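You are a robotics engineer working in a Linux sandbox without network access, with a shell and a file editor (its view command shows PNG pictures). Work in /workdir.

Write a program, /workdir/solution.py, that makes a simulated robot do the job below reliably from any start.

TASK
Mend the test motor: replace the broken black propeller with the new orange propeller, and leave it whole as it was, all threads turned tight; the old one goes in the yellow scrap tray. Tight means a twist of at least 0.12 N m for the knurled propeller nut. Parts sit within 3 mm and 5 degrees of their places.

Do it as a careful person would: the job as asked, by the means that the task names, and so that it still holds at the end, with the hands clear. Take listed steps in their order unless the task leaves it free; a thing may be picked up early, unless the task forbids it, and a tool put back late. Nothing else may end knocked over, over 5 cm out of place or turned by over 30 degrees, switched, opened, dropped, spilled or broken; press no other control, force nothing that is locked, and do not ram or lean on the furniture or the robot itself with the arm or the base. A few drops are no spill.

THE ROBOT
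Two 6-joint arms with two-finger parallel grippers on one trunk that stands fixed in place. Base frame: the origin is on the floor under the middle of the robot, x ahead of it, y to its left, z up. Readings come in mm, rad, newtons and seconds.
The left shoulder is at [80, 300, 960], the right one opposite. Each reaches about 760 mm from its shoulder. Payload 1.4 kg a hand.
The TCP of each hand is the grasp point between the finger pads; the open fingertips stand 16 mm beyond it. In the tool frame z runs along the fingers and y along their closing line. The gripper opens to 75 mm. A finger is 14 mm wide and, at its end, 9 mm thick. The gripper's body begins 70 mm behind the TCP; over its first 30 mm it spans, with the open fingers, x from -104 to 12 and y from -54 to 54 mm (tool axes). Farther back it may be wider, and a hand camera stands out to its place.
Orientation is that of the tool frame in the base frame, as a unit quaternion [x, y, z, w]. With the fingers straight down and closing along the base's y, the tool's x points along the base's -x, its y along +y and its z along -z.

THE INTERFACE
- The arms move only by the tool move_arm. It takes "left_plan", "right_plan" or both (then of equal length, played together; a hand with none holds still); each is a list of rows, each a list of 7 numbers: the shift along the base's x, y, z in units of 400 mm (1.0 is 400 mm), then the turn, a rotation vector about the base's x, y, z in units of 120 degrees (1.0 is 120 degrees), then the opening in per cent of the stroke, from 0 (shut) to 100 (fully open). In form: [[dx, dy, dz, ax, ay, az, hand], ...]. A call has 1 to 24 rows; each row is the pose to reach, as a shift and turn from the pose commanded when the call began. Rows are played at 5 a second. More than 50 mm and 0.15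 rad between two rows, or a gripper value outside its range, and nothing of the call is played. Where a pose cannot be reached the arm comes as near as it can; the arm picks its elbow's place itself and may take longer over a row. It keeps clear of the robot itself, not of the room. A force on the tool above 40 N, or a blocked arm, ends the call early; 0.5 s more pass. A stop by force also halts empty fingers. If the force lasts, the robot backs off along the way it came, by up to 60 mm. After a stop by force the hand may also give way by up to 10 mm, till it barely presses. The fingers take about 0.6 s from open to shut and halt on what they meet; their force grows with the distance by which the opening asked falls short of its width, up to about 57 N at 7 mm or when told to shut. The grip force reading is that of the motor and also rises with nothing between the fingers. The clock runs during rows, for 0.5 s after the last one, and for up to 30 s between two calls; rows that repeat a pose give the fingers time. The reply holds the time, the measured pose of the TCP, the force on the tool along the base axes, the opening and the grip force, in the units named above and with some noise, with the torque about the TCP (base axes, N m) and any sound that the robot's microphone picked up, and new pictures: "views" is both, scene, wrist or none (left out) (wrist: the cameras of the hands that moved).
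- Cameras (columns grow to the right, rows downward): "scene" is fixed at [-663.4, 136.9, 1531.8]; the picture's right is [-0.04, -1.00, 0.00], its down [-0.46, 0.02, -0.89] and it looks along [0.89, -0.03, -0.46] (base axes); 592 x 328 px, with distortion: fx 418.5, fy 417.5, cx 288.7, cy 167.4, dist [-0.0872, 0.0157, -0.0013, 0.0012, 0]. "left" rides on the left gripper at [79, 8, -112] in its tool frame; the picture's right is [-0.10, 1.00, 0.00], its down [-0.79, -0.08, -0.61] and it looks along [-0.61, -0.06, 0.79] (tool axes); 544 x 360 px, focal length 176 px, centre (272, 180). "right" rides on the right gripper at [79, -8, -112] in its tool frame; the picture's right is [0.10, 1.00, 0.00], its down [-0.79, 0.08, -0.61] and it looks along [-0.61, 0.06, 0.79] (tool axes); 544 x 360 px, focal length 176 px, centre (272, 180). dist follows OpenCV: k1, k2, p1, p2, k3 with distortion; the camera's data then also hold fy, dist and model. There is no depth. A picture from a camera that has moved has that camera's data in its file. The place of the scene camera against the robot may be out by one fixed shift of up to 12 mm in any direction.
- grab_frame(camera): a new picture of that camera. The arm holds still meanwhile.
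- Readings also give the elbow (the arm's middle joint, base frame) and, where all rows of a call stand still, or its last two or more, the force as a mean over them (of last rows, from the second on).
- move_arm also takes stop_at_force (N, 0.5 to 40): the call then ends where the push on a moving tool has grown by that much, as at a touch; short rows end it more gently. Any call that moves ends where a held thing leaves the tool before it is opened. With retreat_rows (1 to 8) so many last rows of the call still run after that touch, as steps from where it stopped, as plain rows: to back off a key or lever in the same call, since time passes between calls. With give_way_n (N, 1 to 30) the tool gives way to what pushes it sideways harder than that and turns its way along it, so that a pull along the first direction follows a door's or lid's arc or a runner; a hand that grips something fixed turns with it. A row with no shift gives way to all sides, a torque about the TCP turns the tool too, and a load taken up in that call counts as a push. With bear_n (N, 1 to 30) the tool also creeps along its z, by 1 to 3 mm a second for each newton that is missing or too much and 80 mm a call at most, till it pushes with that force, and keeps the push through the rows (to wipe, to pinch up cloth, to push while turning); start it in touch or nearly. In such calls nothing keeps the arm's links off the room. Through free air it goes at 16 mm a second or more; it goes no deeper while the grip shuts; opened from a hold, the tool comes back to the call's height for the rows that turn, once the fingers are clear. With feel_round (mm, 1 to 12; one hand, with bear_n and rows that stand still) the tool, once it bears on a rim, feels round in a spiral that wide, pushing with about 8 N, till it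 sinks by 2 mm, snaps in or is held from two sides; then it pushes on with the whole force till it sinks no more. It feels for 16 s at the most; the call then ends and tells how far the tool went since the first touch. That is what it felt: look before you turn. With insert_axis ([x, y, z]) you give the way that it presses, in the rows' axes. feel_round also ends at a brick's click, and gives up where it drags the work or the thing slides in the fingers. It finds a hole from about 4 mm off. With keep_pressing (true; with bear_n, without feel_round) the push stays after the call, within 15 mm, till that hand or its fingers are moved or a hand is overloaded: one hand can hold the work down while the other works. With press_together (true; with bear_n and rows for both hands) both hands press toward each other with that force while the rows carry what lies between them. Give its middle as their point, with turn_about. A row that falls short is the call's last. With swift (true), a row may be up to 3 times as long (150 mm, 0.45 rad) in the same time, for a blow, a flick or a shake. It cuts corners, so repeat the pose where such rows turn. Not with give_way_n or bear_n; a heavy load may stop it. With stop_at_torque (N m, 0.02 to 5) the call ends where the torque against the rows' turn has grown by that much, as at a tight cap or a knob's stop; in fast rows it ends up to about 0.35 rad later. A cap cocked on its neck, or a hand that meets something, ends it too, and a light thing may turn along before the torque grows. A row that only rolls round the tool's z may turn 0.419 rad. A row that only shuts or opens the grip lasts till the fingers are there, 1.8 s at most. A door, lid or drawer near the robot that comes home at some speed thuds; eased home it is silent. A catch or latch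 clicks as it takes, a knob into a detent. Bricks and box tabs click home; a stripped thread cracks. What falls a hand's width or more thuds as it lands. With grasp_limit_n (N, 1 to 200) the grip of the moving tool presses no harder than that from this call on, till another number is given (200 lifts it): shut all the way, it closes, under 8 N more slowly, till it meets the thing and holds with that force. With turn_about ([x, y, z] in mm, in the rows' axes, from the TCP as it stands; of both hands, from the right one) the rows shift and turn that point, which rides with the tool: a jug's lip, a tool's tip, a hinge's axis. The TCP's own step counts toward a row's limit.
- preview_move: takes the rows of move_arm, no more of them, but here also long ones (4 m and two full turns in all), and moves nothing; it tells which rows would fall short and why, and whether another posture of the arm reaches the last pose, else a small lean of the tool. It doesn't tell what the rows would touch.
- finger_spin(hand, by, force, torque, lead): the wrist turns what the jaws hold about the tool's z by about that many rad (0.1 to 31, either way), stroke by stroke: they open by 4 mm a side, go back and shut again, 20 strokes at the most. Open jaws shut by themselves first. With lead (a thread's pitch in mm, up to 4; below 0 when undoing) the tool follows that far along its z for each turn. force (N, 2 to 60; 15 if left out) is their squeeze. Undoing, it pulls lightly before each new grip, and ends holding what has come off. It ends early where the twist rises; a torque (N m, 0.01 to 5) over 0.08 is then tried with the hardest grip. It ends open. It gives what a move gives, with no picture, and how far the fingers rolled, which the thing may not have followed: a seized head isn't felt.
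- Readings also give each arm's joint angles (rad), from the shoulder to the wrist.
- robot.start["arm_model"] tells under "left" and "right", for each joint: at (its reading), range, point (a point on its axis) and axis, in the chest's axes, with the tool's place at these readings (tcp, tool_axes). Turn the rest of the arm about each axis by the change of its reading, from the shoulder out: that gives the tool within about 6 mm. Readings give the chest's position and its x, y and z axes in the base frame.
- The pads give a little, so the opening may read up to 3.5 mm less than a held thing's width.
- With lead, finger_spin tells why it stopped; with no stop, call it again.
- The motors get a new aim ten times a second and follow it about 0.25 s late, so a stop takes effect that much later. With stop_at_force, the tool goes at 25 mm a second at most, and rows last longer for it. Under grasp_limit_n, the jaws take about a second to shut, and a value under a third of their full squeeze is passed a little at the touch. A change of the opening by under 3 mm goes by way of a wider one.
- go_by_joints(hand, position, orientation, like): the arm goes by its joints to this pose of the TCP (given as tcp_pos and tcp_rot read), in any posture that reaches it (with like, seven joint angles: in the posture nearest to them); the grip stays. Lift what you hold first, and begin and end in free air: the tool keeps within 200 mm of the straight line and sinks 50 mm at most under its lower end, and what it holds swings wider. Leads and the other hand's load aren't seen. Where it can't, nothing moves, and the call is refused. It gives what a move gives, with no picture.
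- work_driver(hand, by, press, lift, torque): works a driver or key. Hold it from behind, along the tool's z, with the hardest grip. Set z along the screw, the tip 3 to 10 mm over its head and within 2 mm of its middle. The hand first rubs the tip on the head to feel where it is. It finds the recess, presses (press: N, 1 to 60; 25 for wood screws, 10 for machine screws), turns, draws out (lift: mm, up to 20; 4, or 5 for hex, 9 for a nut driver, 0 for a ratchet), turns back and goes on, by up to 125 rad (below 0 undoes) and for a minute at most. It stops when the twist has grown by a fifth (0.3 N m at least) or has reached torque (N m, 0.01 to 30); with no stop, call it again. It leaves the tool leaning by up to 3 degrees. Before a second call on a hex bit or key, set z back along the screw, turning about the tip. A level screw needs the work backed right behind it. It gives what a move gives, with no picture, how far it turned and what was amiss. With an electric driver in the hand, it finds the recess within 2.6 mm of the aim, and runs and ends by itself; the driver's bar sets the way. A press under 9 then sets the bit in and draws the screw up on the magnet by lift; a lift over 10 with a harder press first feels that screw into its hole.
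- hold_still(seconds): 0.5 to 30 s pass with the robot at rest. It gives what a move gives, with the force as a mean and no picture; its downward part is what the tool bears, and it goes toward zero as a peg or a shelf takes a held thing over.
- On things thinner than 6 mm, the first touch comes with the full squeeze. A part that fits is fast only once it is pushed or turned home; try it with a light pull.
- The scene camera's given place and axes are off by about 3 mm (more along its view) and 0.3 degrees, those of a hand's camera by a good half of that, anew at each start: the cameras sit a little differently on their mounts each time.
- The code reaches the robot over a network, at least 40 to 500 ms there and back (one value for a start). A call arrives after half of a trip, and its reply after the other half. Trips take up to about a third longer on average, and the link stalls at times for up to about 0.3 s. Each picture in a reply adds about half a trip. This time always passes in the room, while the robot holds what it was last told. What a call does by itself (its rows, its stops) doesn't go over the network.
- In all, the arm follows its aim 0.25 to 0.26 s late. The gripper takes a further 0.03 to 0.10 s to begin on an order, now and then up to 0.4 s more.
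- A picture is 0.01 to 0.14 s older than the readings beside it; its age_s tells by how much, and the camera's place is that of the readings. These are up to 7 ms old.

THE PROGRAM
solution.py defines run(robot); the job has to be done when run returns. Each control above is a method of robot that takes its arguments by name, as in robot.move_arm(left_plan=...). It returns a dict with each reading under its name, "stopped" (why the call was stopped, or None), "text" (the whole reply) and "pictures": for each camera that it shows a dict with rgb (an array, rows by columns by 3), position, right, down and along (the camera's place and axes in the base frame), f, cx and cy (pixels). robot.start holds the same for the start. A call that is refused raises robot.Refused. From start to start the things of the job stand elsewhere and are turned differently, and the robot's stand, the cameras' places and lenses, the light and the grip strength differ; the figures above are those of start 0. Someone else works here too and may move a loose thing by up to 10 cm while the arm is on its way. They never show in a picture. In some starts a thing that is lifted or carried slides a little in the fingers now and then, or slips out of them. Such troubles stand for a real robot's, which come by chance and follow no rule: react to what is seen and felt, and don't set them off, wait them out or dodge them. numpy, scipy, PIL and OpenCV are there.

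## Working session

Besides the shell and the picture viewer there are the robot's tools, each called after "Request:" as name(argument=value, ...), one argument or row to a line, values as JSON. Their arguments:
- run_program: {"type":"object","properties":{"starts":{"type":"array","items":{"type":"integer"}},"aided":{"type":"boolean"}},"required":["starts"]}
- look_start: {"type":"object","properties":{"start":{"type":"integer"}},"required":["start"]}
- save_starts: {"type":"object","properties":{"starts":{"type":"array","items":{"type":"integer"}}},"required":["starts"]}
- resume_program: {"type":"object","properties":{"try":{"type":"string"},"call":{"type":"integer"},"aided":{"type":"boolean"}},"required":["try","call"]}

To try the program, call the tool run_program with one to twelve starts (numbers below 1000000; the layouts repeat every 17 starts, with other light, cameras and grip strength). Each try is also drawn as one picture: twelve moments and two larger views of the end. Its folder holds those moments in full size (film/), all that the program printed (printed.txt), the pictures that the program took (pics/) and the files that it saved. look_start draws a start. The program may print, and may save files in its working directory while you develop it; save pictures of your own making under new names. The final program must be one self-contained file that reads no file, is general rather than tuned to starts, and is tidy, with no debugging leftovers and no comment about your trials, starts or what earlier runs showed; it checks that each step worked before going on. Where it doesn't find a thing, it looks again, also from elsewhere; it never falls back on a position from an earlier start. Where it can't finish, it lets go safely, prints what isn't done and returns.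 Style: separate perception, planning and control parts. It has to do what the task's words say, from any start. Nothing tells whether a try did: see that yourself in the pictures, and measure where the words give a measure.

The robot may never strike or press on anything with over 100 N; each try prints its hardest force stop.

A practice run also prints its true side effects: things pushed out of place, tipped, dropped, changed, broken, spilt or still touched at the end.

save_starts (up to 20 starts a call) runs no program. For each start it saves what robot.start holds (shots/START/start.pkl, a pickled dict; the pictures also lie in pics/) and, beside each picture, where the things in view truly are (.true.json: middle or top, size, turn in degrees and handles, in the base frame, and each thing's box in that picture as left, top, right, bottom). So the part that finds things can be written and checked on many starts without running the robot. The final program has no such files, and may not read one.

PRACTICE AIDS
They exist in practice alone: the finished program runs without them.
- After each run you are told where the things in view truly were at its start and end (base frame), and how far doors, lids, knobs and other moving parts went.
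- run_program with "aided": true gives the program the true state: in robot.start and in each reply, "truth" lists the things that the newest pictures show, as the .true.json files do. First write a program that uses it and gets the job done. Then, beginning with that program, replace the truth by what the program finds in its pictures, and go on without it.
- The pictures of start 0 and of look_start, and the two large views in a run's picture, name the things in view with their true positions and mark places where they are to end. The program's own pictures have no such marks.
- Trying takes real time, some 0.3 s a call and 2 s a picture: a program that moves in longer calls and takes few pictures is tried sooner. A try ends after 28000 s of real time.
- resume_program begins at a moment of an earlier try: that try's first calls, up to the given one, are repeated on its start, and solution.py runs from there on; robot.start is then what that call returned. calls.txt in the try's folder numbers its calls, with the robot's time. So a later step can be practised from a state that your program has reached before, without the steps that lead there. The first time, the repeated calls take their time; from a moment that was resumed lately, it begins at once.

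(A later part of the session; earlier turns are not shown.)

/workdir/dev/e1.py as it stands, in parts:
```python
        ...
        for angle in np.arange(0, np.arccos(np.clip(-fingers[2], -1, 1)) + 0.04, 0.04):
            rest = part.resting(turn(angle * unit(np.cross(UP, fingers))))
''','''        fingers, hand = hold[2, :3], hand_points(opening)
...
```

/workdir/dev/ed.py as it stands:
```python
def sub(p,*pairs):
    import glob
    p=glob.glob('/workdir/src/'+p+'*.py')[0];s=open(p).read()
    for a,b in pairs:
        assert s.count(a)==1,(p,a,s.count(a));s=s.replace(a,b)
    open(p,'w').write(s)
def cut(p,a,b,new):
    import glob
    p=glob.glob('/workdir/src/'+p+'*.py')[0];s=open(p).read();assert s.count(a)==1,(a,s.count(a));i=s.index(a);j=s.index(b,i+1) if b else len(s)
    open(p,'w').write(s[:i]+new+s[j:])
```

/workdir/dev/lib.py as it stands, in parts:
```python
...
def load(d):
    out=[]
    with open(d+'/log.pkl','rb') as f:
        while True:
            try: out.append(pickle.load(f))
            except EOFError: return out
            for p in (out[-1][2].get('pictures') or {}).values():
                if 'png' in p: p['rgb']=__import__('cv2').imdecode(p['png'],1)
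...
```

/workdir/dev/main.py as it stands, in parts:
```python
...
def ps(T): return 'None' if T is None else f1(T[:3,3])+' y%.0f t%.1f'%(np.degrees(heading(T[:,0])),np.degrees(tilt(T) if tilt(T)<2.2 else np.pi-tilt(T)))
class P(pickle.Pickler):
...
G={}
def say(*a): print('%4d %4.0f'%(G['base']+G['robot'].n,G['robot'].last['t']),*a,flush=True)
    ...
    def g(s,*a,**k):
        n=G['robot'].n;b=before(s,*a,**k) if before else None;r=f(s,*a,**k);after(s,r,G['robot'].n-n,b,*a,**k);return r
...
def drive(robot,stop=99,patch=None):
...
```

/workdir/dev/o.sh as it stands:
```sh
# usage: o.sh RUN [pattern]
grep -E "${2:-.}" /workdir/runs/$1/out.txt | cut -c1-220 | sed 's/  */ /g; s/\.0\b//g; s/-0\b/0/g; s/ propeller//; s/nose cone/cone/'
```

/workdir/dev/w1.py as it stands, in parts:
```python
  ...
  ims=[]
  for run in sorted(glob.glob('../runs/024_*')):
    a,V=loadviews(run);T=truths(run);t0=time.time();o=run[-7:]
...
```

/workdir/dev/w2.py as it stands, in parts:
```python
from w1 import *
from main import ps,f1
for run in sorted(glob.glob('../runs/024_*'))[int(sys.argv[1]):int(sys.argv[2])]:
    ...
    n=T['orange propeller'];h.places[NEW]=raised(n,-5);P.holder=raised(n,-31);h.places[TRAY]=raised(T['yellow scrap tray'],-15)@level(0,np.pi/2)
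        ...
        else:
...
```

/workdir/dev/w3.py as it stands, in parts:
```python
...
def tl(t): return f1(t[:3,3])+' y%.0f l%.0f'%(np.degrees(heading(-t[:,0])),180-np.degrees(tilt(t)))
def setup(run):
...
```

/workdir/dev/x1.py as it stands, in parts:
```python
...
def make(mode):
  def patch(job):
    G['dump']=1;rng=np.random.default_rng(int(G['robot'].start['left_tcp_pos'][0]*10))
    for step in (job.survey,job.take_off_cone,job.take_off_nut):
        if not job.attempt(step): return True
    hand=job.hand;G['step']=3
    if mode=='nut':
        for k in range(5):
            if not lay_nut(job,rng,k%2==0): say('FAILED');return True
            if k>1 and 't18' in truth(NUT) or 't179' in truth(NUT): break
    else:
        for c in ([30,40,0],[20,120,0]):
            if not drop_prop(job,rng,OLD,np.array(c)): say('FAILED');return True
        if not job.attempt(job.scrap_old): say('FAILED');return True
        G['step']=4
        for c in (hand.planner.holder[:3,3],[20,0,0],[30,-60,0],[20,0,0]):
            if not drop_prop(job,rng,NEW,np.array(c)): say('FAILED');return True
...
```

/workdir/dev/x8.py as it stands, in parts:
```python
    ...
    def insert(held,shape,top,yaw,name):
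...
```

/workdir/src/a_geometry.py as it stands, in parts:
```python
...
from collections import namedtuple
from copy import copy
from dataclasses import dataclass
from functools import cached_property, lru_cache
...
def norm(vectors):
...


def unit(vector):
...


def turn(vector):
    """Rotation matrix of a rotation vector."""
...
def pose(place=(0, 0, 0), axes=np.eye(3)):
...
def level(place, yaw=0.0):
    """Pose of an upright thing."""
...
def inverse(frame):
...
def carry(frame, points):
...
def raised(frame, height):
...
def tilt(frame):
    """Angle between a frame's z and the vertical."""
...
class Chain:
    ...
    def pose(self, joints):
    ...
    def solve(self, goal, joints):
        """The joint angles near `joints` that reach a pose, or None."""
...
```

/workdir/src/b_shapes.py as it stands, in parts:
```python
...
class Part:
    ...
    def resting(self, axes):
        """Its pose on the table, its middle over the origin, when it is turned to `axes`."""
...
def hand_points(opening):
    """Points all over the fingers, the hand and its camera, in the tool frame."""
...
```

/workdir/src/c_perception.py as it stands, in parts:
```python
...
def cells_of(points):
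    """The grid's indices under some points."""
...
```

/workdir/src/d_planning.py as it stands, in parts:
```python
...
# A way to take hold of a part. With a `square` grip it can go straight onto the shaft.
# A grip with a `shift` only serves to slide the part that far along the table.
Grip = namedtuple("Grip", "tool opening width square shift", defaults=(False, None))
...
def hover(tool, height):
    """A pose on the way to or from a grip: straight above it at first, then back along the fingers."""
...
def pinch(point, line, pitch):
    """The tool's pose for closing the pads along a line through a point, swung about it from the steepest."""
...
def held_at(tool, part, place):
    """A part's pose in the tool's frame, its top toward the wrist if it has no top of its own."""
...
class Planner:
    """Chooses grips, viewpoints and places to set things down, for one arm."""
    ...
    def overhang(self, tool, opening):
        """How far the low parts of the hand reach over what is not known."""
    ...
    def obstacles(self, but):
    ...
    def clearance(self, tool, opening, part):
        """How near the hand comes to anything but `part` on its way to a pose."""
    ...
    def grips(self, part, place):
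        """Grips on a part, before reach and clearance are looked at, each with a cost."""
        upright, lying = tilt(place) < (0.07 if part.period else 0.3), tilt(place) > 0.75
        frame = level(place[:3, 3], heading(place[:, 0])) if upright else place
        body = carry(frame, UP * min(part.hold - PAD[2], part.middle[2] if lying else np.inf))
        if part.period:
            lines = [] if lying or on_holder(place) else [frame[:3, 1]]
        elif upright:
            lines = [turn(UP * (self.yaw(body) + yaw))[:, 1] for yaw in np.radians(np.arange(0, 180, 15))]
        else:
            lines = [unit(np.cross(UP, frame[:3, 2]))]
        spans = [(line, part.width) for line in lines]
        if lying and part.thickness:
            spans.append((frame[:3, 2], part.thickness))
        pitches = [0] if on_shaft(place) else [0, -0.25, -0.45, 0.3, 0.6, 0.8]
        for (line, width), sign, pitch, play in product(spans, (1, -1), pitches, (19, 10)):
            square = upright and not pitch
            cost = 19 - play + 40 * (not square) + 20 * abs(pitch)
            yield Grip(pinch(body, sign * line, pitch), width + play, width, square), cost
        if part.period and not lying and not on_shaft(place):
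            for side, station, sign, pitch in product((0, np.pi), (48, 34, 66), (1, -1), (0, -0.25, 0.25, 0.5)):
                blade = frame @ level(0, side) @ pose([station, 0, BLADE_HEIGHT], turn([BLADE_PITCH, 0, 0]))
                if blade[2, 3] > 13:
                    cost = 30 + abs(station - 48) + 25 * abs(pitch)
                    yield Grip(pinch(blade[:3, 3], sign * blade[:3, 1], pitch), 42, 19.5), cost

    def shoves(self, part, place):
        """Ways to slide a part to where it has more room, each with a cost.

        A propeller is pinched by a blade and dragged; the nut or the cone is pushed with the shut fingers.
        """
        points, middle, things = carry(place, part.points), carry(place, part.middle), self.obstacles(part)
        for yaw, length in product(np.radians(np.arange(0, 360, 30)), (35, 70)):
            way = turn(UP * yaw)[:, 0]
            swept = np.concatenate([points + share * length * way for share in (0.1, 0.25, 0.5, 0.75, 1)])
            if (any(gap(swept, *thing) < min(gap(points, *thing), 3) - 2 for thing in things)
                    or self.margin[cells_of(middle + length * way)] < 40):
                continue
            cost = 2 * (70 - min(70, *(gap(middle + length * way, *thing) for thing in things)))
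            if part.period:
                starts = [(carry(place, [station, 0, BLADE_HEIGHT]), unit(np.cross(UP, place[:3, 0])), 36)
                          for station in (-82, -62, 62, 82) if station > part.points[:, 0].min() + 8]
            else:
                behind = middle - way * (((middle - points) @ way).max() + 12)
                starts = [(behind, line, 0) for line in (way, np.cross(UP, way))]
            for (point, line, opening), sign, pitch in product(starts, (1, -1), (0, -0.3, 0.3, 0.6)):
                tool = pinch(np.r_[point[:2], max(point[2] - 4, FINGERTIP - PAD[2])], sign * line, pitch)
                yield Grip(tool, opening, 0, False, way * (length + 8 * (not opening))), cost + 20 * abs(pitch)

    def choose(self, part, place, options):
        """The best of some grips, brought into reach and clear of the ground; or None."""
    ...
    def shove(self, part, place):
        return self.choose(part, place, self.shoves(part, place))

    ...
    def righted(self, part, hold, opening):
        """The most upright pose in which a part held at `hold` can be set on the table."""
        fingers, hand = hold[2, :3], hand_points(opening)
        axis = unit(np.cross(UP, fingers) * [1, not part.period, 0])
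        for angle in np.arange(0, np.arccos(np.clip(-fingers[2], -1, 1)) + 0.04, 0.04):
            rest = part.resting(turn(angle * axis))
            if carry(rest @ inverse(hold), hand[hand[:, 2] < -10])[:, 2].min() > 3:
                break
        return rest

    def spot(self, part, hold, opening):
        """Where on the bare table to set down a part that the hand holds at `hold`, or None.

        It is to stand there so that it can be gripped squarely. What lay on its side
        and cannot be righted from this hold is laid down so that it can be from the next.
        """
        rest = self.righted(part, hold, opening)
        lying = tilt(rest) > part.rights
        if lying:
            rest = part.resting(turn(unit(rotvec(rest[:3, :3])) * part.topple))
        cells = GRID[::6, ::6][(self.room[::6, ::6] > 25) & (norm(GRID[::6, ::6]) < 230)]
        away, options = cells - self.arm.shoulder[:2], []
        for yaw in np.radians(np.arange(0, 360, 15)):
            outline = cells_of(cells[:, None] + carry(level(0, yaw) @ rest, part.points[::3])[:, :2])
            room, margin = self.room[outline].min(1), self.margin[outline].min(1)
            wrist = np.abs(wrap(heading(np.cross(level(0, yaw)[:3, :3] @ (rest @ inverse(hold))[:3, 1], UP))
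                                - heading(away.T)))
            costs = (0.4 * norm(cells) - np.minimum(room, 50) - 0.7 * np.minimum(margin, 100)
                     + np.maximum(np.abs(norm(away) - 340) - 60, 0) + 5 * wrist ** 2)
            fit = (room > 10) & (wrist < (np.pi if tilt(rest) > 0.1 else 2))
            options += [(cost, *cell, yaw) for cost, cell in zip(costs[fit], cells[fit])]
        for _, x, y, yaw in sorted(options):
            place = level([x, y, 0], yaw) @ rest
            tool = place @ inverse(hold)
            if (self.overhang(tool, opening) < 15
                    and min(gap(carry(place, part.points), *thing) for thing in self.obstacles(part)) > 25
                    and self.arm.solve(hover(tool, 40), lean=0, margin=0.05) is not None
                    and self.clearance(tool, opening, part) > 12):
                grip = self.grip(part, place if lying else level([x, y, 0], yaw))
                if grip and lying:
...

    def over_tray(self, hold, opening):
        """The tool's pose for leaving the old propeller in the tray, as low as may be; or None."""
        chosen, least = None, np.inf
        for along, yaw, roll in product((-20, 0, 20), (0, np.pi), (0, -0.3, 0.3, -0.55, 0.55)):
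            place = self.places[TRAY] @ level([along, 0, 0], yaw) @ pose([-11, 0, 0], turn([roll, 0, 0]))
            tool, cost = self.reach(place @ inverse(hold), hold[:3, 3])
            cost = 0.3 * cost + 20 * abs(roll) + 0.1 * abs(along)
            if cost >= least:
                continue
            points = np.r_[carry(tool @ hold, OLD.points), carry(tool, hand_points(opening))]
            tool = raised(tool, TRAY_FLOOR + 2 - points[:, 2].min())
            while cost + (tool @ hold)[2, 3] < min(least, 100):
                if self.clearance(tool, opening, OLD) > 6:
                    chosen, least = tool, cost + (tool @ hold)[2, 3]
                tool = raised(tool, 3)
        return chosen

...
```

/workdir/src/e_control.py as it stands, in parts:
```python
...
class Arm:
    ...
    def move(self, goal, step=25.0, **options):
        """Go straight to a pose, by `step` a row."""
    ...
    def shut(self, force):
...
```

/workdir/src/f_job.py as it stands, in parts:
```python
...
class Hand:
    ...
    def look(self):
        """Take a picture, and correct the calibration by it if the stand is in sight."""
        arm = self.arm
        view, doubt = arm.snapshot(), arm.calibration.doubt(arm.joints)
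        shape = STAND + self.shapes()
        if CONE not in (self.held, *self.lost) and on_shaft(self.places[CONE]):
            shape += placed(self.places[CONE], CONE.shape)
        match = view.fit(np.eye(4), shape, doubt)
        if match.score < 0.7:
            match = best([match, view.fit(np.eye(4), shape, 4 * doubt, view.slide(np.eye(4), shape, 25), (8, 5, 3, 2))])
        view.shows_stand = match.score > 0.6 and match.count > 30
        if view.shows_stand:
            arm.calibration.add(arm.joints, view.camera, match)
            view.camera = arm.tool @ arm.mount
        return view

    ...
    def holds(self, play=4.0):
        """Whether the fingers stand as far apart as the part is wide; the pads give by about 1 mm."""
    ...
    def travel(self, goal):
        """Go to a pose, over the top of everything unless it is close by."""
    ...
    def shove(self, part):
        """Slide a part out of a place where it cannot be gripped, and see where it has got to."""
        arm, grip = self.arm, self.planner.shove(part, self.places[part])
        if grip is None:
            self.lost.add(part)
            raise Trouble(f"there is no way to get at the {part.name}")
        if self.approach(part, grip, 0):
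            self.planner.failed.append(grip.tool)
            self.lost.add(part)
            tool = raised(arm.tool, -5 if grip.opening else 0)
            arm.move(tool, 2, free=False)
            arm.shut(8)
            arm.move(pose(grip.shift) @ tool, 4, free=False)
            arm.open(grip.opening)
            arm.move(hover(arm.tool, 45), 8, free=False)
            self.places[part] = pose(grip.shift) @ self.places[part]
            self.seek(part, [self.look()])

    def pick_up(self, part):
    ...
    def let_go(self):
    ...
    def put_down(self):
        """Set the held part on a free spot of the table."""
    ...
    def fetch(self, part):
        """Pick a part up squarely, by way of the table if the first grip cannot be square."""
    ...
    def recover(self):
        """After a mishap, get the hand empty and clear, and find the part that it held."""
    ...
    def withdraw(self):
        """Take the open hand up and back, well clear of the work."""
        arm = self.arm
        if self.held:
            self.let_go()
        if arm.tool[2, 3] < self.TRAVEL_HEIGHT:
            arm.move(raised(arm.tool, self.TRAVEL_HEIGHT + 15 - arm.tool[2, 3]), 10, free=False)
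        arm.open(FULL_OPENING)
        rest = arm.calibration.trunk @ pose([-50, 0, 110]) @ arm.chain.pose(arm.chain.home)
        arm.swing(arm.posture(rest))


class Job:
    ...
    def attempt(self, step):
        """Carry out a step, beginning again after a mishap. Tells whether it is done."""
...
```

```bash
cd /workdir/dev; cat > e2.py <<'E'
from ed import *
cut('d','        for _, x, y, yaw in sorted(options):','    def over_tray','''        free = []
        for _, x, y, yaw in sorted(options):
            place = level([x, y, 0], yaw) @ rest
            tool = place @ inverse(hold)
            if (self.overhang(tool, opening) < 15
                    and min(gap(carry(place, part.points), *thing) for thing in self.obstacles(part)) > 25
                    and self.arm.solve(hover(tool, 40), lean=0, margin=0.05) is not None
                    and self.clearance(tool, opening, part) > 12):
                if self.handy(part, place if lying else level([x, y, 0], yaw)):
                    return place
                free.append(place)
                if len(free) > 60:
                    break
        return free[0] if free else None

''')
sub('d',('''    def spot(self, part, hold, opening):
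        """Where on the bare table to set down a part that the hand holds at `hold`, or None.

        It is to stand there so that it can be gripped squarely. What lay on its side
        and cannot be righted from this hold is laid down so that it can be from the next.
        """
''','''    def handy(self, part, place):
        """Whether a part at a place can be gripped squarely or, if it lies on its side, so as to right it."""
        grip = self.grip(part, place)
        if grip is None or tilt(place) < part.rights:
            return grip is not None and grip.square
        return tilt(self.righted(part, held_at(grip.tool, part, place), grip.opening)) < part.rights - 0.05

    def spot(self, part, hold, opening):
        """Where on the bare table to set down a part that the hand holds at `hold`, or None.

        A place is preferred where it is handy for the next grip.
        """
'''))
sub('f',('''        arm = self.arm
        if self.held:
            self.let_go()
        if arm.tool[2, 3] < self.TRAVEL_HEIGHT:
            arm.move(raised(arm.tool, self.TRAVEL''','''        arm = self.arm
        if self.holds():
            points = np.r_[carry(arm.tool @ self.hold, self.held.points), carry(arm.tool, hand_points(self.grip.width))]
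            with suppress(Trouble):
                arm.move(raised(arm.tool, -points[:, 2].min()), 4, free=False, stop_at_force=12)
        if self.held:
            self.let_go()
        if arm.tool[2, 3] < self.TRAVEL_HEIGHT:
            arm.move(raised(arm.tool, self.TRAVEL'''),
('"""Take the open hand up and back, well clear of the work."""','"""Lower what may still be held until it rests, and take the open hand up and well clear."""'))
sub('a',('from copy import copy\n','from contextlib import suppress\nfrom copy import copy\n'))
E
python e2.py; python w2.py 0 12 2>&1 | grep -cE "NONE|None"; cat w3.py | head -40
```

```text
0
"""offline grips for awkward places"""
from w1 import *
from main import ps,f1
def tl(t): return f1(t[:3,3])+' y%.0f l%.0f'%(np.degrees(heading(-t[:,0])),180-np.degrees(tilt(t)))
def setup(run):
    a,V=loadviews(run);T=truths(run);h=Hand(a);P=Planner(a,bare_table(V),h.places);h.planner=P;h.places[OLD]=level(UP*98,np.pi/2)
    n=T['orange propeller'];h.places[NEW]=raised(n,-5);P.holder=raised(n,-31);h.places[TRAY]=raised(T['yellow scrap tray'],-15)@level(0,np.pi/2);return h,P
if __name__=='__main__':
  rng=np.random.default_rng(1)
  for run in sys.argv[1:]:
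    h,P=setup('../runs/024_start'+run);del h.places[CONE]
    for part in (NUT,CONE,NEW):
        if part is NEW: h.places.pop(OLD,0)
        bad=[];n=0
        while n<10:
            ly=rng.random()<(0.3 if part.period else 0.6);p=level([*rng.uniform(-90,90,2),0],rng.uniform(-3.2,3.2))
            if rng.random()<0.3: p=level([*P.holder[:2,3],0])@level(p[:3,3]*0.6,heading(p[:,0]))
            if abs(p[0,3])<50 and abs(p[1,3])<60: p=raised(p,7.3)
            p=p@part.resting(turn([part.topple*ly,0,0]));pts=carry(p,part.points)
            if part.period: pts=carry(p,np.c_[np.arange(-100,101,4.),np.zeros(51),np.full(51,6)])
            g=min(gap(pts,np.eye(4),STAND[2:]),gap(pts,P.holder,HOLDER),gap(pts,np.eye(4),[BASE]) if p[2,3]-part.resting(p[:3,:3])[2,3]<1 else 99)
            if g<(6 if part.period else 0.5) or g>15 or np.abs(p[:2,3]).max()<25: continue
            n+=1;h.places[part]=p;G=P.grip(part,p)
            if G is None:
                t=time.time();G=P.shove(part,p);bad.append('%s%s%s(%ds)'%(f1(p[:2,3]),'L'*ly,'+' if G else '!!',time.time()-t))
        del h.places[part];print(run,part.name,len(bad),*bad)
```

```bash
cd /workdir/dev; cat > w4.py <<'E'
from w3 import *
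rng=np.random.default_rng(2)
for run in sorted(glob.glob('../runs/024_*'))[::3]:
    h,P=setup(run);h.places.pop(OLD);h.places[CONE]=level([-40,-112,0]);h.places[NUT]=level([20,-184,0]);o=run[-7:]
    for k in range(4):
        while True:
            p=level([rng.uniform(-60,150),rng.uniform(-200,130),0],rng.uniform(-3.2,3.2))@NEW.resting(turn([1.47*rng.choice([-1,1]),0,0]));h.places[NEW]=p
            if min(gap(carry(p,NEW.points),*t) for t in P.obstacles(NEW))>3: break
        t=time.time();g=P.grip(NEW,p)
        if g is None: o+='\n  none';continue
        hold=held_at(g.tool,NEW,p);r=P.righted(NEW,hold,g.opening);s=P.spot(NEW,hold,g.opening)
        o+='\n  %s w%d rest %.0f spot %s %ds'%(tl(g.tool),g.width,np.degrees(tilt(r)),ps(s),time.time()-t)
    print(o.replace('.0',''))
E
python w4.py
```

```text
start17
  [113.2 -35.3 19.8] y-109 l6 w11 rest 39 spot None 7s
  [49.2 -127.8 19.8] y34 l6 w11 rest 39 spot None 5s
  [-36 -190.6 21.7] y-57 l17 w11 rest 34 spot None 7s
  [67.1 -169.4 21.8] y-90 l17 w11 rest 34 spot None 7s
start22
  [-50.4 90.4 19.8] y22 l6 w11 rest 39 spot None 6s
  [-38.4 -199.8 19.8] y-31 l6 w11 rest 39 spot None 5s
  [110.3 -160.3 19.8] y-9 l10 w11 rest 39 spot None 5s
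  [85.8 -170.4 19.8] y-11 l6 w11 rest 39 spot None 5s
start26
  [140.7 34.5 19.8] y87 l6 w11 rest 39 spot None 10s
  [131.1 44.7 19.7] y-40 l10 w11 rest 39 spot None 9s
  [-12.2 -173.4 20.9] y-91 l15 w11 rest 34 spot None 9s
  [106.8 2.7 19.8] y-80 l6 w11 rest 39 spot None 8s
start30
  [141.6 -88 21.5] y65 l20 w11 rest 39 spot [160.7 -136.9 5.6] y-75 t39 32s
  [138.6 -146.6 19.2] y54 l21 w11 rest 37 spot [160.7 -136 5.3] y90 t36.7 24s
  [60.2 127.1 18.9] y-11 l32 w11 rest 39 spot [160.5 -112 5.6] y-90 t39 45s
  [143.4 -120.8 20.5] y39 l26 w11 rest 44 spot [160.2 -148 6.1] y-90 t43.5 16s
```

```bash
cd /workdir/dev; cat > w5.py <<'E'
from w3 import *
import collections
for run in ['../runs/024_start17','../runs/024_start26']:
    h,P=setup(run);h.places.pop(OLD);h.places[CONE]=level([-40,-112,0]);h.places[NUT]=level([20,-184,0])
    p=level([120,-100,0],1)@NEW.resting(turn([1.47,0,0]));h.places[NEW]=p;g=P.grip(NEW,p);hold=held_at(g.tool,NEW,p);rest=P.righted(NEW,hold,g.opening)
    C=collections.Counter();ex=[]
    cells=GRID[::12,::12][(P.room[::12,::12]>25)&(norm(GRID[::12,::12])<230)]
    for c in cells:
        for yaw in np.radians(np.arange(0,360,30)):
            place=level([*c,0],yaw)@rest;tool=place@inverse(hold)
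            if P.room[cells_of(carry(place,NEW.points))].min()<=10: C['room']+=1;continue
            k=(int(P.overhang(tool,31)<15),int(min(gap(carry(place,NEW.points),*t) for t in P.obstacles(NEW))>25),int(P.arm.solve(hover(tool,40),lean=0,margin=0.05) is not None),int(P.clearance(tool,31,NEW)>12));C[k]+=1
    print(C)
E
python w5.py
```

```text
Traceback (most recent call last):
  File "/workdir/dev/w5.py", line 5, in <module>
    p=level([120,-100,0],1)@NEW.resting(turn([1.47,0,0]));h.places[NEW]=p;g=P.grip(NEW,p);hold=held_at(g.tool,NEW,p);rest=P.righted(NEW,hold,g.opening)
                                                                                                       ^^^^^^
AttributeError: 'NoneType' object has no attribute 'tool'
```

```bash
cd /workdir/dev; sed -i 's/level(\[120,-100,0\],1)/level([110,130,0],0)/' w5.py; python w5.py
```

```text
Counter({'room': 1020, (0, 0, 0, 0): 48, (1, 1, 0, 0): 33, (1, 0, 0, 0): 25, (1, 0, 1, 0): 17, (0, 0, 0, 1): 14, (0, 0, 1, 0): 12, (0, 1, 0, 1): 9, (0, 1, 1, 0): 8, (0, 0, 1, 1): 7, (1, 1, 1, 0): 3, (0, 1, 1, 1): 2, (0, 1, 0, 0): 2})
Counter({'room': 1098, (0, 0, 0, 0): 52, (1, 1, 0, 0): 34, (1, 0, 0, 0): 33, (1, 0, 1, 0): 21, (1, 1, 1, 0): 19, (0, 1, 1, 0): 18, (0, 0, 1, 0): 17, (0, 0, 0, 1): 14, (0, 1, 0, 1): 9, (0, 1, 0, 0): 5})
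```

```bash
cd /workdir/dev; cat > e3.py <<'E'
from ed import *
sub('d',('''        axis = unit(np.cross(UP, fingers) * [1, not part.period, 0])
''',''),('turn(angle * axis)','turn(angle * unit(np.cross(UP, fingers)))'),
('''        if lying and part.thickness:
''','''        if lying and part is NUT:
'''),
('''                starts = [(carry(place, [station, 0, BLADE_HEIGHT]), unit(np.cross(UP, place[:3, 0])), 36)
''','''                starts = [(carry(place, [station, 0, BLADE_HEIGHT]), unit(np.cross(UP, place[:3, 0])), 36, 15)
'''),
('starts = [(behind, line, 0) for','starts = [(behind, line, 0, 0) for'),
('for (point, line, opening), sign, pitch in product(starts','for (point, line, opening, width), sign, pitch in product(starts'),
('yield Grip(tool, opening, 0, False, way * (length + 8 * (not opening))), cost + 20 * abs(pitch)\n',
'''yield Grip(tool, opening, width, False, way * (length + 8 * (not width))), cost + 20 * abs(pitch)

    def topples(self, part, place):
        """Ways to tip over a propeller that stands on edge: one open finger sweeps over the top of its hub."""
        if part.period and tilt(place) > 0.75:
            hub, axis = carry(place, part.middle), unit(place[:3, 2] * [1, 1, 0])
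            for way, sign, pitch in product((axis, -axis), (1, -1), (0, -0.3, 0.3)):
                room = min(gap(carry(place, part.points) + 15 * way, *thing) for thing in self.obstacles(part))
                tool = pinch(hub + 10 * way + 7 * UP, sign * axis, pitch)
                yield Grip(tool, 42, 0, False, 30 * way + 8 * UP), 20 * abs(pitch) - 10 * np.clip(room, -5, 10)
'''),
('''        return self.choose(part, place, self.shoves(part, place))''',
'''        return self.choose(part, place, self.topples(part, place)) or self.choose(part, place, self.shoves(part, place))'''),
("# A grip with a `shift` only serves to slide the part that far along the table.",
"# A grip with a `shift` only serves to move the part along the table; with no `width` it merely pushes."))
sub('f',('''            tool = raised(arm.tool, -5 if grip.opening else 0)
            arm.move(tool, 2, free=False)
            arm.shut(8)
''','''            tool = arm.tool
            if grip.width:
                tool = raised(tool, -5)
                arm.move(tool, 2, free=False)
                arm.shut(8)
'''))
E
python e3.py; cat > x2.py <<'E'
from x1 import *
def on_edge(job,rng,part):
    hand=job.hand;P=hand.planner;arm=hand.arm
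    g0=Planner.grips;Planner.grips=lambda s,p,pl:((g,c) for g,c in g0(s,p,pl))
    if not job.attempt(lambda:hand.pick_up(part)): return False
    for _ in range(4000):
        axes=turn(UP*rng.uniform(-3.2,3.2))@turn([rng.choice([-1,1])*rng.uniform(1.15,1.35),0,0])
        p=level([rng.uniform(-60,150),rng.uniform(-200,140),rng.uniform(5,35)])@part.resting(axes);t=p@inverse(hand.hold)
        pts=carry(t,hand_points(42))
        if pts[:,2].min()>3 and P.room[cells_of(carry(p,part.points))].min()>4 and P.overhang(t,42)<25 and min(gap(np.r_[pts,pts+UP*30,pts+UP*60,carry(p,part.points)],*th) for th in P.obstacles(part))>5 and arm.solve(hover(t,40),lean=0) is not None and arm.solve(raised(t,150),lean=0) is not None: break
    else: say('no place');return False
    hand.travel(raised(t,60));arm.move(t,6);say('DROP',ps(arm.tool@hand.hold));hand.let_go();hand.lost.add(part);arm.move(t@pose(-UP*30),5);hand.recover();return True
def patch(job):
    G['dump']=1;rng=np.random.default_rng(int(G['robot'].start['left_tcp_pos'][0]*10))
    job.attempt(job.survey);G['step']=3
    for k in range(4):
        if not on_edge(job,rng,NEW): break
    job.attempt(lambda:job.hand.fetch(NEW));job.hand.put_down();return True
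E
cat > ../solution.py <<'E'
import sys; sys.path.insert(0,'/workdir/dev')
from x2 import *
def run(robot): drive(robot,patch=patch)
E
```

```text
(no output)
```

Request:
run_program(
  starts=[3,5],
  aided=true,
)

```text
start 3: the program crashed; ended at 83 s after 30 calls; force stops 0; side effects: none; picture: runs/037_start3/film.png
truly, at the start (base frame, mm): orange propeller middle [584.0, -156.0, 771.0], turned -68.0 degrees; red nose cone middle [450.0, -160.0, 871.0], turned -90.0 degrees; broken black propeller middle [450.0, -150.0, 843.0], turned -90.0 degrees; scrap tray top [500.0, 50.0, 744.0], turned -90.0 degrees; yellow servo middle [555.0, -440.0, 763.0], turned -93.0 degrees; propeller holder middle [584.0, -156.0, 759.0], turned -68.0 degrees; green servo middle [555.0, -500.0, 763.0], turned -88.0 degrees; plywood deck middle [425.0, -570.0, 781.0], turned -90.0 degrees; yellow scrap tray middle [500.0, 50.0, 755.0], turned -90.0 degrees; red servo middle [555.0, -560.0, 763.0], turned -86.0 degrees; horn holder middle [640.0, -500.0, 748.0], turned -90.0 degrees; white servo horn middle [640.0, -555.0, 757.0], turned -90.0 degrees; propeller leaflet middle [777.0, -97.0, 873.0], turned -88.0 degrees; black clamp strap middle [595.0, -660.0, 747.0], turned -87.0 degrees
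truly, at the end (base frame, mm): orange propeller middle [523.0, -201.0, 746.0], turned -88.0 degrees; red nose cone middle [450.0, -160.0, 871.0], turned -90.0 degrees; broken black propeller middle [450.0, -150.0, 843.0], turned -89.0 degrees; scrap tray top [500.0, 50.0, 744.0], turned -90.0 degrees; propeller holder middle [586.0, -156.0, 759.0], turned -68.0 degrees; yellow servo middle [555.0, -440.0, 763.0], turned -93.0 degrees; white servo horn middle [640.0, -445.0, 757.0], turned -90.0 degrees; green servo middle [555.0, -500.0, 763.0], turned -88.0 degrees; white servo horn middle [640.0, -500.0, 757.0], turned -90.0 degrees; horn holder middle [640.0, -500.0, 748.0], turned -90.0 degrees; propeller leaflet middle [777.0, -97.0, 873.0], turned -88.0 degrees; red servo middle [555.0, -560.0, 763.0], turned -86.0 degrees; white servo horn middle [640.0, -555.0, 757.0], turned -90.0 degrees; yellow scrap tray middle [500.0, 50.0, 755.0], turned -90.0 degrees; plywood deck middle [425.0, -570.0, 781.0], turned -90.0 degrees; radio deck leaflet middle [784.0, -570.0, 873.0], turned -90.0 degrees
Traceback (most recent call last):
  File "solution.py", line 3, in run
    def run(robot): drive(robot,patch=patch)
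                    ~~~~~^^^^^^^^^^^^^^^^^^^
  File "/workdir/dev/main.py", line 71, in drive
    if patch and patch(job): return
                 ~~~~~^^^^^
  File "/workdir/dev/x2.py", line 17, in patch
    if not on_edge(job,rng,NEW): break
           ~~~~~~~^^^^^^^^^^^^^
  File "/workdir/dev/x2.py", line 12, in on_edge
    hand.travel(raised(t,60));arm.move(t,6);say('DROP',ps(arm.tool@hand.hold));hand.let_go();hand.lost.add(part);arm.move(t@pose(-UP*30),5);hand.recover();return True
    ~~~~~~~~~~~^^^^^^^^^^^^^^
  File "/workdir/src/f_job.py", line 152, in travel
    arm.swing(arm.posture(raised(goal, max(0, self.TRAVEL_HEIGHT - goal[2, 3]))))
    ~~~~~~~~~^^^^^^^^^^^^^^^^^^^^^^^^^^^^^^^^^^^^^^^^^^^^^^^^^^^^^^^^^^^^^^^^^^^^
  File "/workdir/src/e_control.py", line 168, in swing
    self.follow([start + share * (joints - start) for share in shares])
    ~~~~~~~~~~~^^^^^^^^^^^^^^^^^^^^^^^^^^^^^^^^^^^^^^^^^^^^^^^^^^^^^^^^
  File "/workdir/src/e_control.py", line 131, in follow
    self.send(aims + aims[-1:])
    ~~~~~~~~~^^^^^^^^^^^^^^^^^^
  File "/workdir/dev/main.py", line 33, in g
    n=G['robot'].n;b=before(s,*a,**k) if before else None;r=f(s,*a,**k);after(s,r,G['robot'].n-n,b,*a,**k);return r
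                                                            ~^^^^^^^^^^
  File "/workdir/src/e_control.py", line 120, in send
    raise Trouble(f"the arm was stopped ({self.reply['stopped']})")
core.Trouble: the arm was stopped (stopped in row 10 (right hand): the held thing left the tool; the commanded pose is now the measured one)

start 5: the program ran to its end; ended at 464 s after 205 calls; force stops 0; side effects: none; picture: runs/037_start5/film.png
truly, at the start (base frame, mm): orange propeller middle [602.0, -167.0, 771.0], turned -74.0 degrees; red nose cone middle [450.0, -110.0, 871.0], turned -90.0 degrees; broken black propeller middle [450.0, -100.0, 843.0], turned -90.0 degrees; scrap tray top [500.0, 100.0, 744.0], turned -90.0 degrees; green servo middle [555.0, -450.0, 763.0], turned -88.0 degrees; plywood deck middle [425.0, -520.0, 781.0], turned -90.0 degrees; yellow scrap tray middle [500.0, 100.0, 755.0], turned -90.0 degrees; propeller holder middle [602.0, -167.0, 759.0], turned -74.0 degrees; red servo middle [555.0, -510.0, 763.0], turned -86.0 degrees; white servo horn middle [640.0, -450.0, 757.0], turned -90.0 degrees; horn holder middle [640.0, -450.0, 748.0], turned -90.0 degrees; white servo horn middle [640.0, -505.0, 757.0], turned -90.0 degrees; black clamp strap middle [595.0, -610.0, 747.0], turned -87.0 degrees; grey receiver middle [460.0, -695.0, 752.0], turned -94.0 degrees; radio deck leaflet middle [784.0, -520.0, 873.0], turned -90.0 degrees; propeller leaflet middle [773.0, -57.0, 873.0], turned -87.0 degrees
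truly, at the end (base frame, mm): orange propeller middle [446.0, -258.0, 745.0], turned 150.0 degrees; red nose cone middle [450.0, -110.0, 871.0], turned -90.0 degrees; broken black propeller middle [450.0, -100.0, 843.0], turned -90.0 degrees; scrap tray top [500.0, 100.0, 744.0], turned -90.0 degrees; yellow servo middle [555.0, -390.0, 763.0], turned -93.0 degrees; propeller holder middle [603.0, -166.0, 759.0], turned -74.0 degrees; green servo middle [555.0, -450.0, 763.0], turned -88.0 degrees; white servo horn middle [640.0, -395.0, 757.0], turned -90.0 degrees; plywood deck middle [425.0, -520.0, 781.0], turned -90.0 degrees; white servo horn middle [640.0, -450.0, 757.0], turned -90.0 degrees; red servo middle [555.0, -510.0, 763.0], turned -86.0 degrees; horn holder middle [640.0, -450.0, 748.0], turned -90.0 degrees; yellow scrap tray middle [500.0, 100.0, 755.0], turned -90.0 degrees; white servo horn middle [640.0, -505.0, 757.0], turned -90.0 degrees; propeller leaflet middle [773.0, -57.0, 873.0], turned -87.0 degrees; black clamp strap middle [595.0, -610.0, 747.0], turned -87.0 degrees
```

```bash
cd /workdir; for s in 3 5; do echo == $s; sh dev/o.sh 037_start$s | grep -vE " hold | sees " | cut -c1-150; done
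```

```text
== 3
 14 38 FOUND orange [136.6 4.3 23.3] y112 t4.3 TRUE [134 4 25.5] y-68 t0 1 4 views 0.98
 14 38 FOUND scrap tray [49.8 208.9 0.5] y0 t1.7 1 4 views 0.99
 21 64 (no stand)
 25 71 took orange [154.1 -57 40.6] y112 t23.1 askew op 17.3
== 5
 14 35 FOUND orange [148.9 -56.4 30.8] y106 t0.8 TRUE [152 -57 25.5] y-74 t0 1 4 views 0.99
 14 35 FOUND scrap tray [49.4 207.8 2.8] y1 t1.5 1 4 views 0.99
 24 64 took orange [163 -104.5 41.8] y-74 t19 askew op 18.6
 32 86 DROP [46.9 -145.9 37.5] y-37 t72.9
 43 111 FOUND orange [46.3 -143.4 1.4] y147 t1.4 TRUE [46 -143 0.5] y147 t0 1 2 views 0.97
 55 139 took orange [46 -143.6 20.3] y148 t0.3 square op 17
 62 158 DROP [119.2 -166.9 41.3] y105 t76.9
 70 175 (no stand)
 73 184 FOUND orange [135.1 -161.5 2.8] y109 t2.5 TRUE [135 -161 0.5] y109 t0 1 2 views 0.96
 77 198 (no stand)
 80 202 (no stand)
 90 215 took orange [134 -160.6 22.7] y-71 t0.8 square op 16.9
 93 220 (no stand)
 98 236 DROP [46.2 -105.3 43.6] y-25 t76.3
 109 261 FOUND orange [42.2 -123.6 1.2] y163 t1.5 TRUE [42 -123 0.5] y-17 t180 1 2 views 0.98
 119 288 took orange [42.5 -123.7 21.2] y163 t0.4 square op 17.4
 127 312 DROP [142.1 -124.6 32.5] y-50 t69.7
 138 335 FOUND orange [139.8 -127.5 7.3] y128 t77.7 TRUE [134 -131 4.5] y130 t96 1 2 views 0.92
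 138 335 shove orange [126.1 -137.1 25.3] y127 t9.2[-23.7 -18.3 8]
 143 355 (no stand)
 146 358 (no stand)
 152 369 (no stand)
 156 377 FOUND orange [116.7 -145.9 2.3] y135 t2.9 TRUE [117 -144 0.5] y135 t0 1 2 views 0.96
 160 391 (no stand)
 163 394 (no stand)
 166 400 took orange [117.6 -145.2 24.2] y135 t6.2 askew op 17
 169 406 (no stand)
 169 406 spot orange [-4 -136 0] y165 t0
 192 444 took orange [-1.8 -136.4 20.4] y142 t0.4 square op 17.2
 195 450 spot orange [-4 -148 0] y150 t0
```

```bash
cd /workdir; ls runs | grep -E "start3$"; for f in $(grep -l "left the tool" runs/*/out.txt runs/*/printed.txt 2>/dev/null); do echo $f; done; cd dev; cat > p4.py <<'E'
from core import *
from lib import load
for run,a,b in (('037_start3',23,31),('036_start118',219,229)):
    L=load('../runs/'+run)
    for i in range(a,min(b,len(L))):
        n,kw,r=L[i];print(i,r['t'],len(kw.get('right_plan',[])),r['right_tcp_pos'],r['right_opening'],r['right_grip_force'],r['right_contact_force'],r['stopped'] and r['stopped'][:20],r.get('heard'))
E
python p4.py
```

```text
037_start3
runs/011_start4/out.txt
runs/026_start39/out.txt
runs/033_start62/out.txt
runs/033_start63/out.txt
runs/034_start85/out.txt
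runs/036_start118/out.txt
runs/029_start41/printed.txt
runs/032_start62/printed.txt
runs/035_start88/printed.txt
runs/037_start3/printed.txt
23 67.5 2 [607.8, -214.5, 789.0] 42.1 0.1 [1.0, 0.1, 1.1] None None
24 68.7 2 [607.4, -214.5, 786.9] 42.1 0.0 [0.8, 0.1, -0.1] None None
25 71.3 2 [606.2, -214.5, 784.0] 17.3 21.6 [-1.4, -0.1, -0.2] None None
26 74.4 11 [606.9, -214.5, 803.2] 17.3 22.4 [0.8, -0.8, -0.5] None None
27 76.4 6 [593.2, -218.6, 820.7] 17.3 22.9 [3.0, 0.5, -1.8] None None
28 77.5 1 [593.3, -218.6, 820.7] 17.3 22.3 [1.3, 0.1, -0.3] None None
29 80.5 8 [593.2, -220.1, 924.4] 17.3 21.9 [-0.2, 0.1, -1.0] None None
30 83.3 18 [530.5, -273.4, 888.9] 0.0 41.4 [2.7, 1.5, -0.3] stopped in row 10 (r thud
219 487.5 2 [532.0, -260.5, 785.4] 41.9 0.0 [0.1, 0.8, -0.5] None None
220 488.7 2 [530.3, -260.4, 783.3] 41.9 0.1 [0.7, 0.2, -0.3] None None
221 490.8 2 [529.7, -259.5, 782.3] 18.7 22.9 [0.3, -0.5, -0.2] None None
222 493.7 11 [528.4, -260.1, 801.9] 18.7 22.9 [-0.8, 0.8, -1.0] None None
223 495.7 6 [524.0, -258.7, 825.0] 18.7 23.7 [1.4, -1.4, 0.1] None None
224 496.6 1 [524.0, -258.7, 825.0] 18.7 23.4 [2.7, -0.5, -1.3] None None
225 501.9 7 [522.4, -258.6, 924.9] 0.1 28.4 [-0.4, -0.5, -0.1] stopped in row 7 (ri None
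226 503.0 2 [522.5, -258.7, 924.9] 0.1 29.1 [-0.4, 0.3, 0.2] None None
227 504.3 2 [522.5, -258.5, 924.9] 42.3 0.2 [0.0, -0.2, -0.3] None None
228 507.6 13 [537.7, -211.8, 928.3] 42.3 0.2 [-5.0, 0.4, -0.9] None None
```

```bash
cd /workdir/dev; cat > p5.py <<'E'
from core import *
from lib import load
for run in '011_start4 026_start39 033_start62 033_start63 034_start85 036_start118 035_start88 037_start3'.split():
    try: L=load('../runs/'+run)
    except Exception as e: print(run,'no log');continue
    for i,(n,kw,r) in enumerate(L):
        if r.get('stopped') and 'left the tool' in r['stopped']:
            s='left' if 'left_plan' in kw else 'right';j=i-1
            while L[j][2][s+'_grip_force']>10: j-=1
            g=L[j+1][2];print(run,i,'op',L[i-1][2][s+'_opening'],'F',L[i-1][2][s+'_grip_force'],'dt %.0f'%(r['t']-g['t']),'moved',np.round(np.subtract(r[s+'_tcp_pos'],g[s+'_tcp_pos'])),r['stopped'][:18],len(kw[s+'_plan']))
E
python p5.py; grep -l "took orange.*askew" ../runs/*/out.txt | wc -l; grep -h "took orange.*askew" ../runs/*/out.txt | sed 's/.*\] y[-0-9]* //' | tr '\n' ';' | sed 's/askew op//g'
```

```text
011_start4 47 op 22.8 F 17.0 dt 4 moved [19. -7.  4.] stopped in row 16  24
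026_start39 no log
033_start62 170 op 22.2 F 32.4 dt 13 moved [ 2.  6. 34.] stopped in row 11  11
033_start63 no log
034_start85 29 op 33.0 F 43.6 dt 13 moved [ 32. 131. -72.] stopped in row 9 ( 9
036_start118 225 op 18.7 F 23.4 dt 11 moved [ -7.   1. 143.] stopped in row 7 ( 7
035_start88 410 op 22.5 F 35.5 dt 15 moved [-75.  56.  28.] stopped in row 9 ( 9
037_start3 30 op 17.3 F 21.9 dt 12 moved [-76. -59. 105.] stopped in row 10  18
33
t20.9  18.8;t5.8  17.2;t21.0  18.7;t15.3  18.3;t20.9  18.6;t20.0  18.5;t21.1  18.9;t19.6  18.6;t15.0  18.7;t17.2  18.7;t24.4  1.8;t10.3  18.3;t18.0  18.8;t18.0  18.4;t9.1  18.2;t18.4  17.8;t18.6  18.7;t31.6  2.2;t32.8  0.0;t26.9  2.4;t33.7  18.5;t18.6  18.8;t18.5  18.4;t19.2  17.6;t4.9  17.1;t18.8  17.8;t24.1  18.8;t28.1  17.8;t19.2  18.9;t9.9  0.0;t10.6  0.0;t11.2  0.0;t7.7  17.0;t17.4  19.1;t15.1  17.1;t18.9  18.8;t18.9  18.8;t18.7  18.5;t24.0  18.8;t18.9  18.7;t26.8  10.7;t23.1  17.3;t19.0  18.6;t6.2  17.0;
```

```bash
cd /workdir; cat > solution.py <<'E'
import sys; sys.path.insert(0,'/workdir/dev')
from x1 import *
def run(robot): drive(robot,patch=make('prop'))
E
```

```text
(no output)
```

Request:
run_program(
  starts=[87,90,10,15],
  aided=true,
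)

```text
start 87: the program ran to its end; ended at 2185 s after 1046 calls; force stops 0; side effects: none; picture: runs/038_start87/film.png
truly, at the start (base frame, mm): orange propeller middle [563.0, -184.0, 771.0], turned -86.0 degrees; red nose cone middle [450.0, -160.0, 871.0], turned -90.0 degrees; broken black propeller middle [450.0, -150.0, 843.0], turned -90.0 degrees; scrap tray top [500.0, 50.0, 744.0], turned -90.0 degrees; yellow servo middle [555.0, -440.0, 763.0], turned -93.0 degrees; propeller holder middle [563.0, -184.0, 759.0], turned -86.0 degrees; green servo middle [555.0, -500.0, 763.0], turned -88.0 degrees; plywood deck middle [425.0, -570.0, 781.0], turned -90.0 degrees; yellow scrap tray middle [500.0, 50.0, 755.0], turned -90.0 degrees; red servo middle [555.0, -560.0, 763.0], turned -86.0 degrees; horn holder middle [640.0, -500.0, 748.0], turned -90.0 degrees; white servo horn middle [640.0, -555.0, 757.0], turned -90.0 degrees; propeller leaflet middle [760.0, -86.0, 873.0], turned -89.0 degrees; black clamp strap middle [595.0, -660.0, 747.0], turned -87.0 degrees
truly, at the end (base frame, mm): orange propeller middle [450.0, -160.0, 843.0], turned 91.0 degrees; red nose cone middle [450.0, -160.0, 871.0], turned -93.0 degrees; broken black propeller middle [483.0, 51.0, 749.0], turned 14.0 degrees; scrap tray top [500.0, 50.0, 744.0], turned -90.0 degrees; yellow scrap tray middle [500.0, 50.0, 755.0], turned -90.0 degrees; yellow servo middle [555.0, -440.0, 763.0], turned -93.0 degrees; propeller holder middle [558.0, -176.0, 759.0], turned -95.0 degrees; plywood deck middle [425.0, -570.0, 781.0], turned -90.0 degrees; green servo middle [555.0, -500.0, 763.0], turned -88.0 degrees; red servo middle [555.0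, -560.0, 763.0], turned -86.0 degrees; horn holder middle [640.0, -500.0, 748.0], turned -90.0 degrees

start 90: the program ran to its end; ended at 5492 s after 1148 calls; force stops 0; side effects: prop broken was dropped, not set down; picture: runs/038_start90/film.png
truly, at the start (base frame, mm): orange propeller middle [602.0, -167.0, 771.0], turned -74.0 degrees; red nose cone middle [450.0, -110.0, 871.0], turned -90.0 degrees; broken black propeller middle [450.0, -100.0, 843.0], turned -90.0 degrees; scrap tray top [500.0, 100.0, 744.0], turned -90.0 degrees; yellow servo middle [555.0, -390.0, 763.0], turned -93.0 degrees; green servo middle [555.0, -450.0, 763.0], turned -88.0 degrees; plywood deck middle [425.0, -520.0, 781.0], turned -90.0 degrees; yellow scrap tray middle [500.0, 100.0, 755.0], turned -90.0 degrees; propeller holder middle [602.0, -167.0, 759.0], turned -74.0 degrees; white servo horn middle [640.0, -395.0, 757.0], turned -90.0 degrees; red servo middle [555.0, -510.0, 763.0], turned -86.0 degrees; white servo horn middle [640.0, -450.0, 757.0], turned -90.0 degrees; horn holder middle [640.0, -450.0, 748.0], turned -90.0 degrees; white servo horn middle [640.0, -505.0, 757.0], turned -90.0 degrees; black clamp strap middle [595.0, -610.0, 747.0], turned -87.0 degrees; blue radio battery middle [390.0, -695.0, 752.0], turned -85.0 degrees
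truly, at the end (base frame, mm): orange propeller middle [602.0, -167.0, 771.0], turned -74.0 degrees; knurled propeller nut middle [458.0, -294.0, 746.0], turned -34.0 degrees; red nose cone middle [422.0, -246.0, 761.0], turned 148.0 degrees; broken black propeller middle [504.0, 109.0, 773.0], turned 59.0 degrees; scrap tray top [500.0, 100.0, 744.0], turned -90.0 degrees; propeller holder middle [602.0, -167.0, 759.0], turned -74.0 degrees; yellow scrap tray middle [500.0, 100.0, 755.0], turned -90.0 degrees; propeller leaflet middle [773.0, -57.0, 873.0], turned -87.0 degrees; yellow servo middle [555.0, -390.0, 763.0], turned -93.0 degrees; white servo horn middle [640.0, -395.0, 757.0], turned -90.0 degrees; green servo middle [555.0, -450.0, 763.0], turned -88.0 degrees; white servo horn middle [640.0, -450.0, 757.0], turned -90.0 degrees; horn holder middle [640.0, -450.0, 748.0], turned -90.0 degrees; red servo middle [555.0, -510.0, 763.0], turned -86.0 degrees; plywood deck middle [425.0, -520.0, 781.0], turned -90.0 degrees

start 10: the program ran to its end; ended at 1586 s after 511 calls; force stops 0; side effects: prop broken was dropped, not set down; picture: runs/038_start10/film.png
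truly, at the start (base frame, mm): orange propeller middle [479.0, -93.0, 771.0], turned -95.0 degrees; red nose cone middle [400.0, -60.0, 871.0], turned -90.0 degrees; broken black propeller middle [400.0, -50.0, 843.0], turned -90.0 degrees; scrap tray top [450.0, 150.0, 744.0], turned -90.0 degrees; yellow servo middle [505.0, -340.0, 763.0], turned -93.0 degrees; green servo middle [505.0, -400.0, 763.0], turned -88.0 degrees; yellow scrap tray middle [450.0, 150.0, 755.0], turned -90.0 degrees; plywood deck middle [375.0, -470.0, 781.0], turned -90.0 degrees; red servo middle [505.0, -460.0, 763.0], turned -86.0 degrees; white servo horn middle [590.0, -345.0, 757.0], turned -90.0 degrees; white servo horn middle [590.0, -400.0, 757.0], turned -90.0 degrees; horn holder middle [590.0, -400.0, 748.0], turned -90.0 degrees; propeller holder middle [479.0, -93.0, 759.0], turned -95.0 degrees; black clamp strap middle [545.0, -560.0, 747.0], turned -87.0 degrees; grey receiver middle [410.0, -645.0, 752.0], turned -94.0 degrees; blue radio battery middle [340.0, -645.0, 752.0], turned -85.0 degrees
truly, at the end (base frame, mm): orange propeller middle [479.0, -93.0, 771.0], turned -97.0 degrees; knurled propeller nut middle [323.0, -171.0, 746.0], turned 116.0 degrees; red nose cone middle [407.0, -211.0, 761.0], turned -150.0 degrees; broken black propeller middle [450.0, 4.0, 751.0], turned 110.0 degrees; scrap tray top [450.0, 150.0, 744.0], turned -90.0 degrees; propeller holder middle [479.0, -93.0, 759.0], turned -95.0 degrees; yellow scrap tray middle [450.0, 150.0, 755.0], turned -90.0 degrees; propeller leaflet middle [713.0, 20.0, 873.0], turned -91.0 degrees; yellow servo middle [505.0, -340.0, 763.0], turned -93.0 degrees; white servo horn middle [590.0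, -345.0, 757.0], turned -90.0 degrees

start 15: the program ran to its end; ended at 1666 s after 776 calls; force stops 0; side effects: none; picture: runs/038_start15/film.png
truly, at the start (base frame, mm): orange propeller middle [439.0, -284.0, 771.0], turned -93.0 degrees; red nose cone middle [400.0, -160.0, 871.0], turned -90.0 degrees; broken black propeller middle [400.0, -150.0, 843.0], turned -90.0 degrees; scrap tray top [450.0, 50.0, 744.0], turned -90.0 degrees; propeller holder middle [439.0, -284.0, 759.0], turned -93.0 degrees; yellow servo middle [505.0, -440.0, 763.0], turned -93.0 degrees; green servo middle [505.0, -500.0, 763.0], turned -88.0 degrees; yellow scrap tray middle [450.0, 50.0, 755.0], turned -90.0 degrees; plywood deck middle [375.0, -570.0, 781.0], turned -90.0 degrees; red servo middle [505.0, -560.0, 763.0], turned -86.0 degrees; horn holder middle [590.0, -500.0, 748.0], turned -90.0 degrees; white servo horn middle [590.0, -555.0, 757.0], turned -90.0 degrees; propeller leaflet middle [707.0, -92.0, 873.0], turned -90.0 degrees; black clamp strap middle [545.0, -660.0, 747.0], turned -87.0 degrees; radio deck leaflet middle [734.0, -570.0, 873.0], turned -90.0 degrees
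truly, at the end (base frame, mm): orange propeller middle [400.0, -160.0, 843.0], turned -90.0 degrees; red nose cone middle [400.0, -160.0, 871.0], turned 124.0 degrees; broken black propeller middle [452.0, 51.0, 749.0], turned 1.0 degrees; scrap tray top [450.0, 48.0, 744.0], turned -91.0 degrees; propeller holder middle [438.0, -283.0, 759.0], turned -92.0 degrees; yellow servo middle [505.0, -440.0, 763.0], turned -93.0 degrees; yellow scrap tray middle [450.0, 48.0, 755.0], turned -91.0 degrees; green servo middle [505.0, -500.0, 763.0], turned -88.0 degrees; plywood deck middle [375.0, -570.0, 781.0], turned -90.0 degrees; white servo horn middle [590.0, -445.0, 757.0], turned -90.0 degrees; red servo middle [505.0, -560.0, 763.0], turned -86.0 degrees; white servo horn middle [590.0, -500.0, 757.0], turned -90.0 degrees; horn holder middle [590.0, -500.0, 748.0], turned -90.0 degrees; white servo horn middle [590.0, -555.0, 757.0], turned -90.0 degrees; propeller leaflet middle [707.0, -92.0, 873.0], turned -90.0 degrees
```

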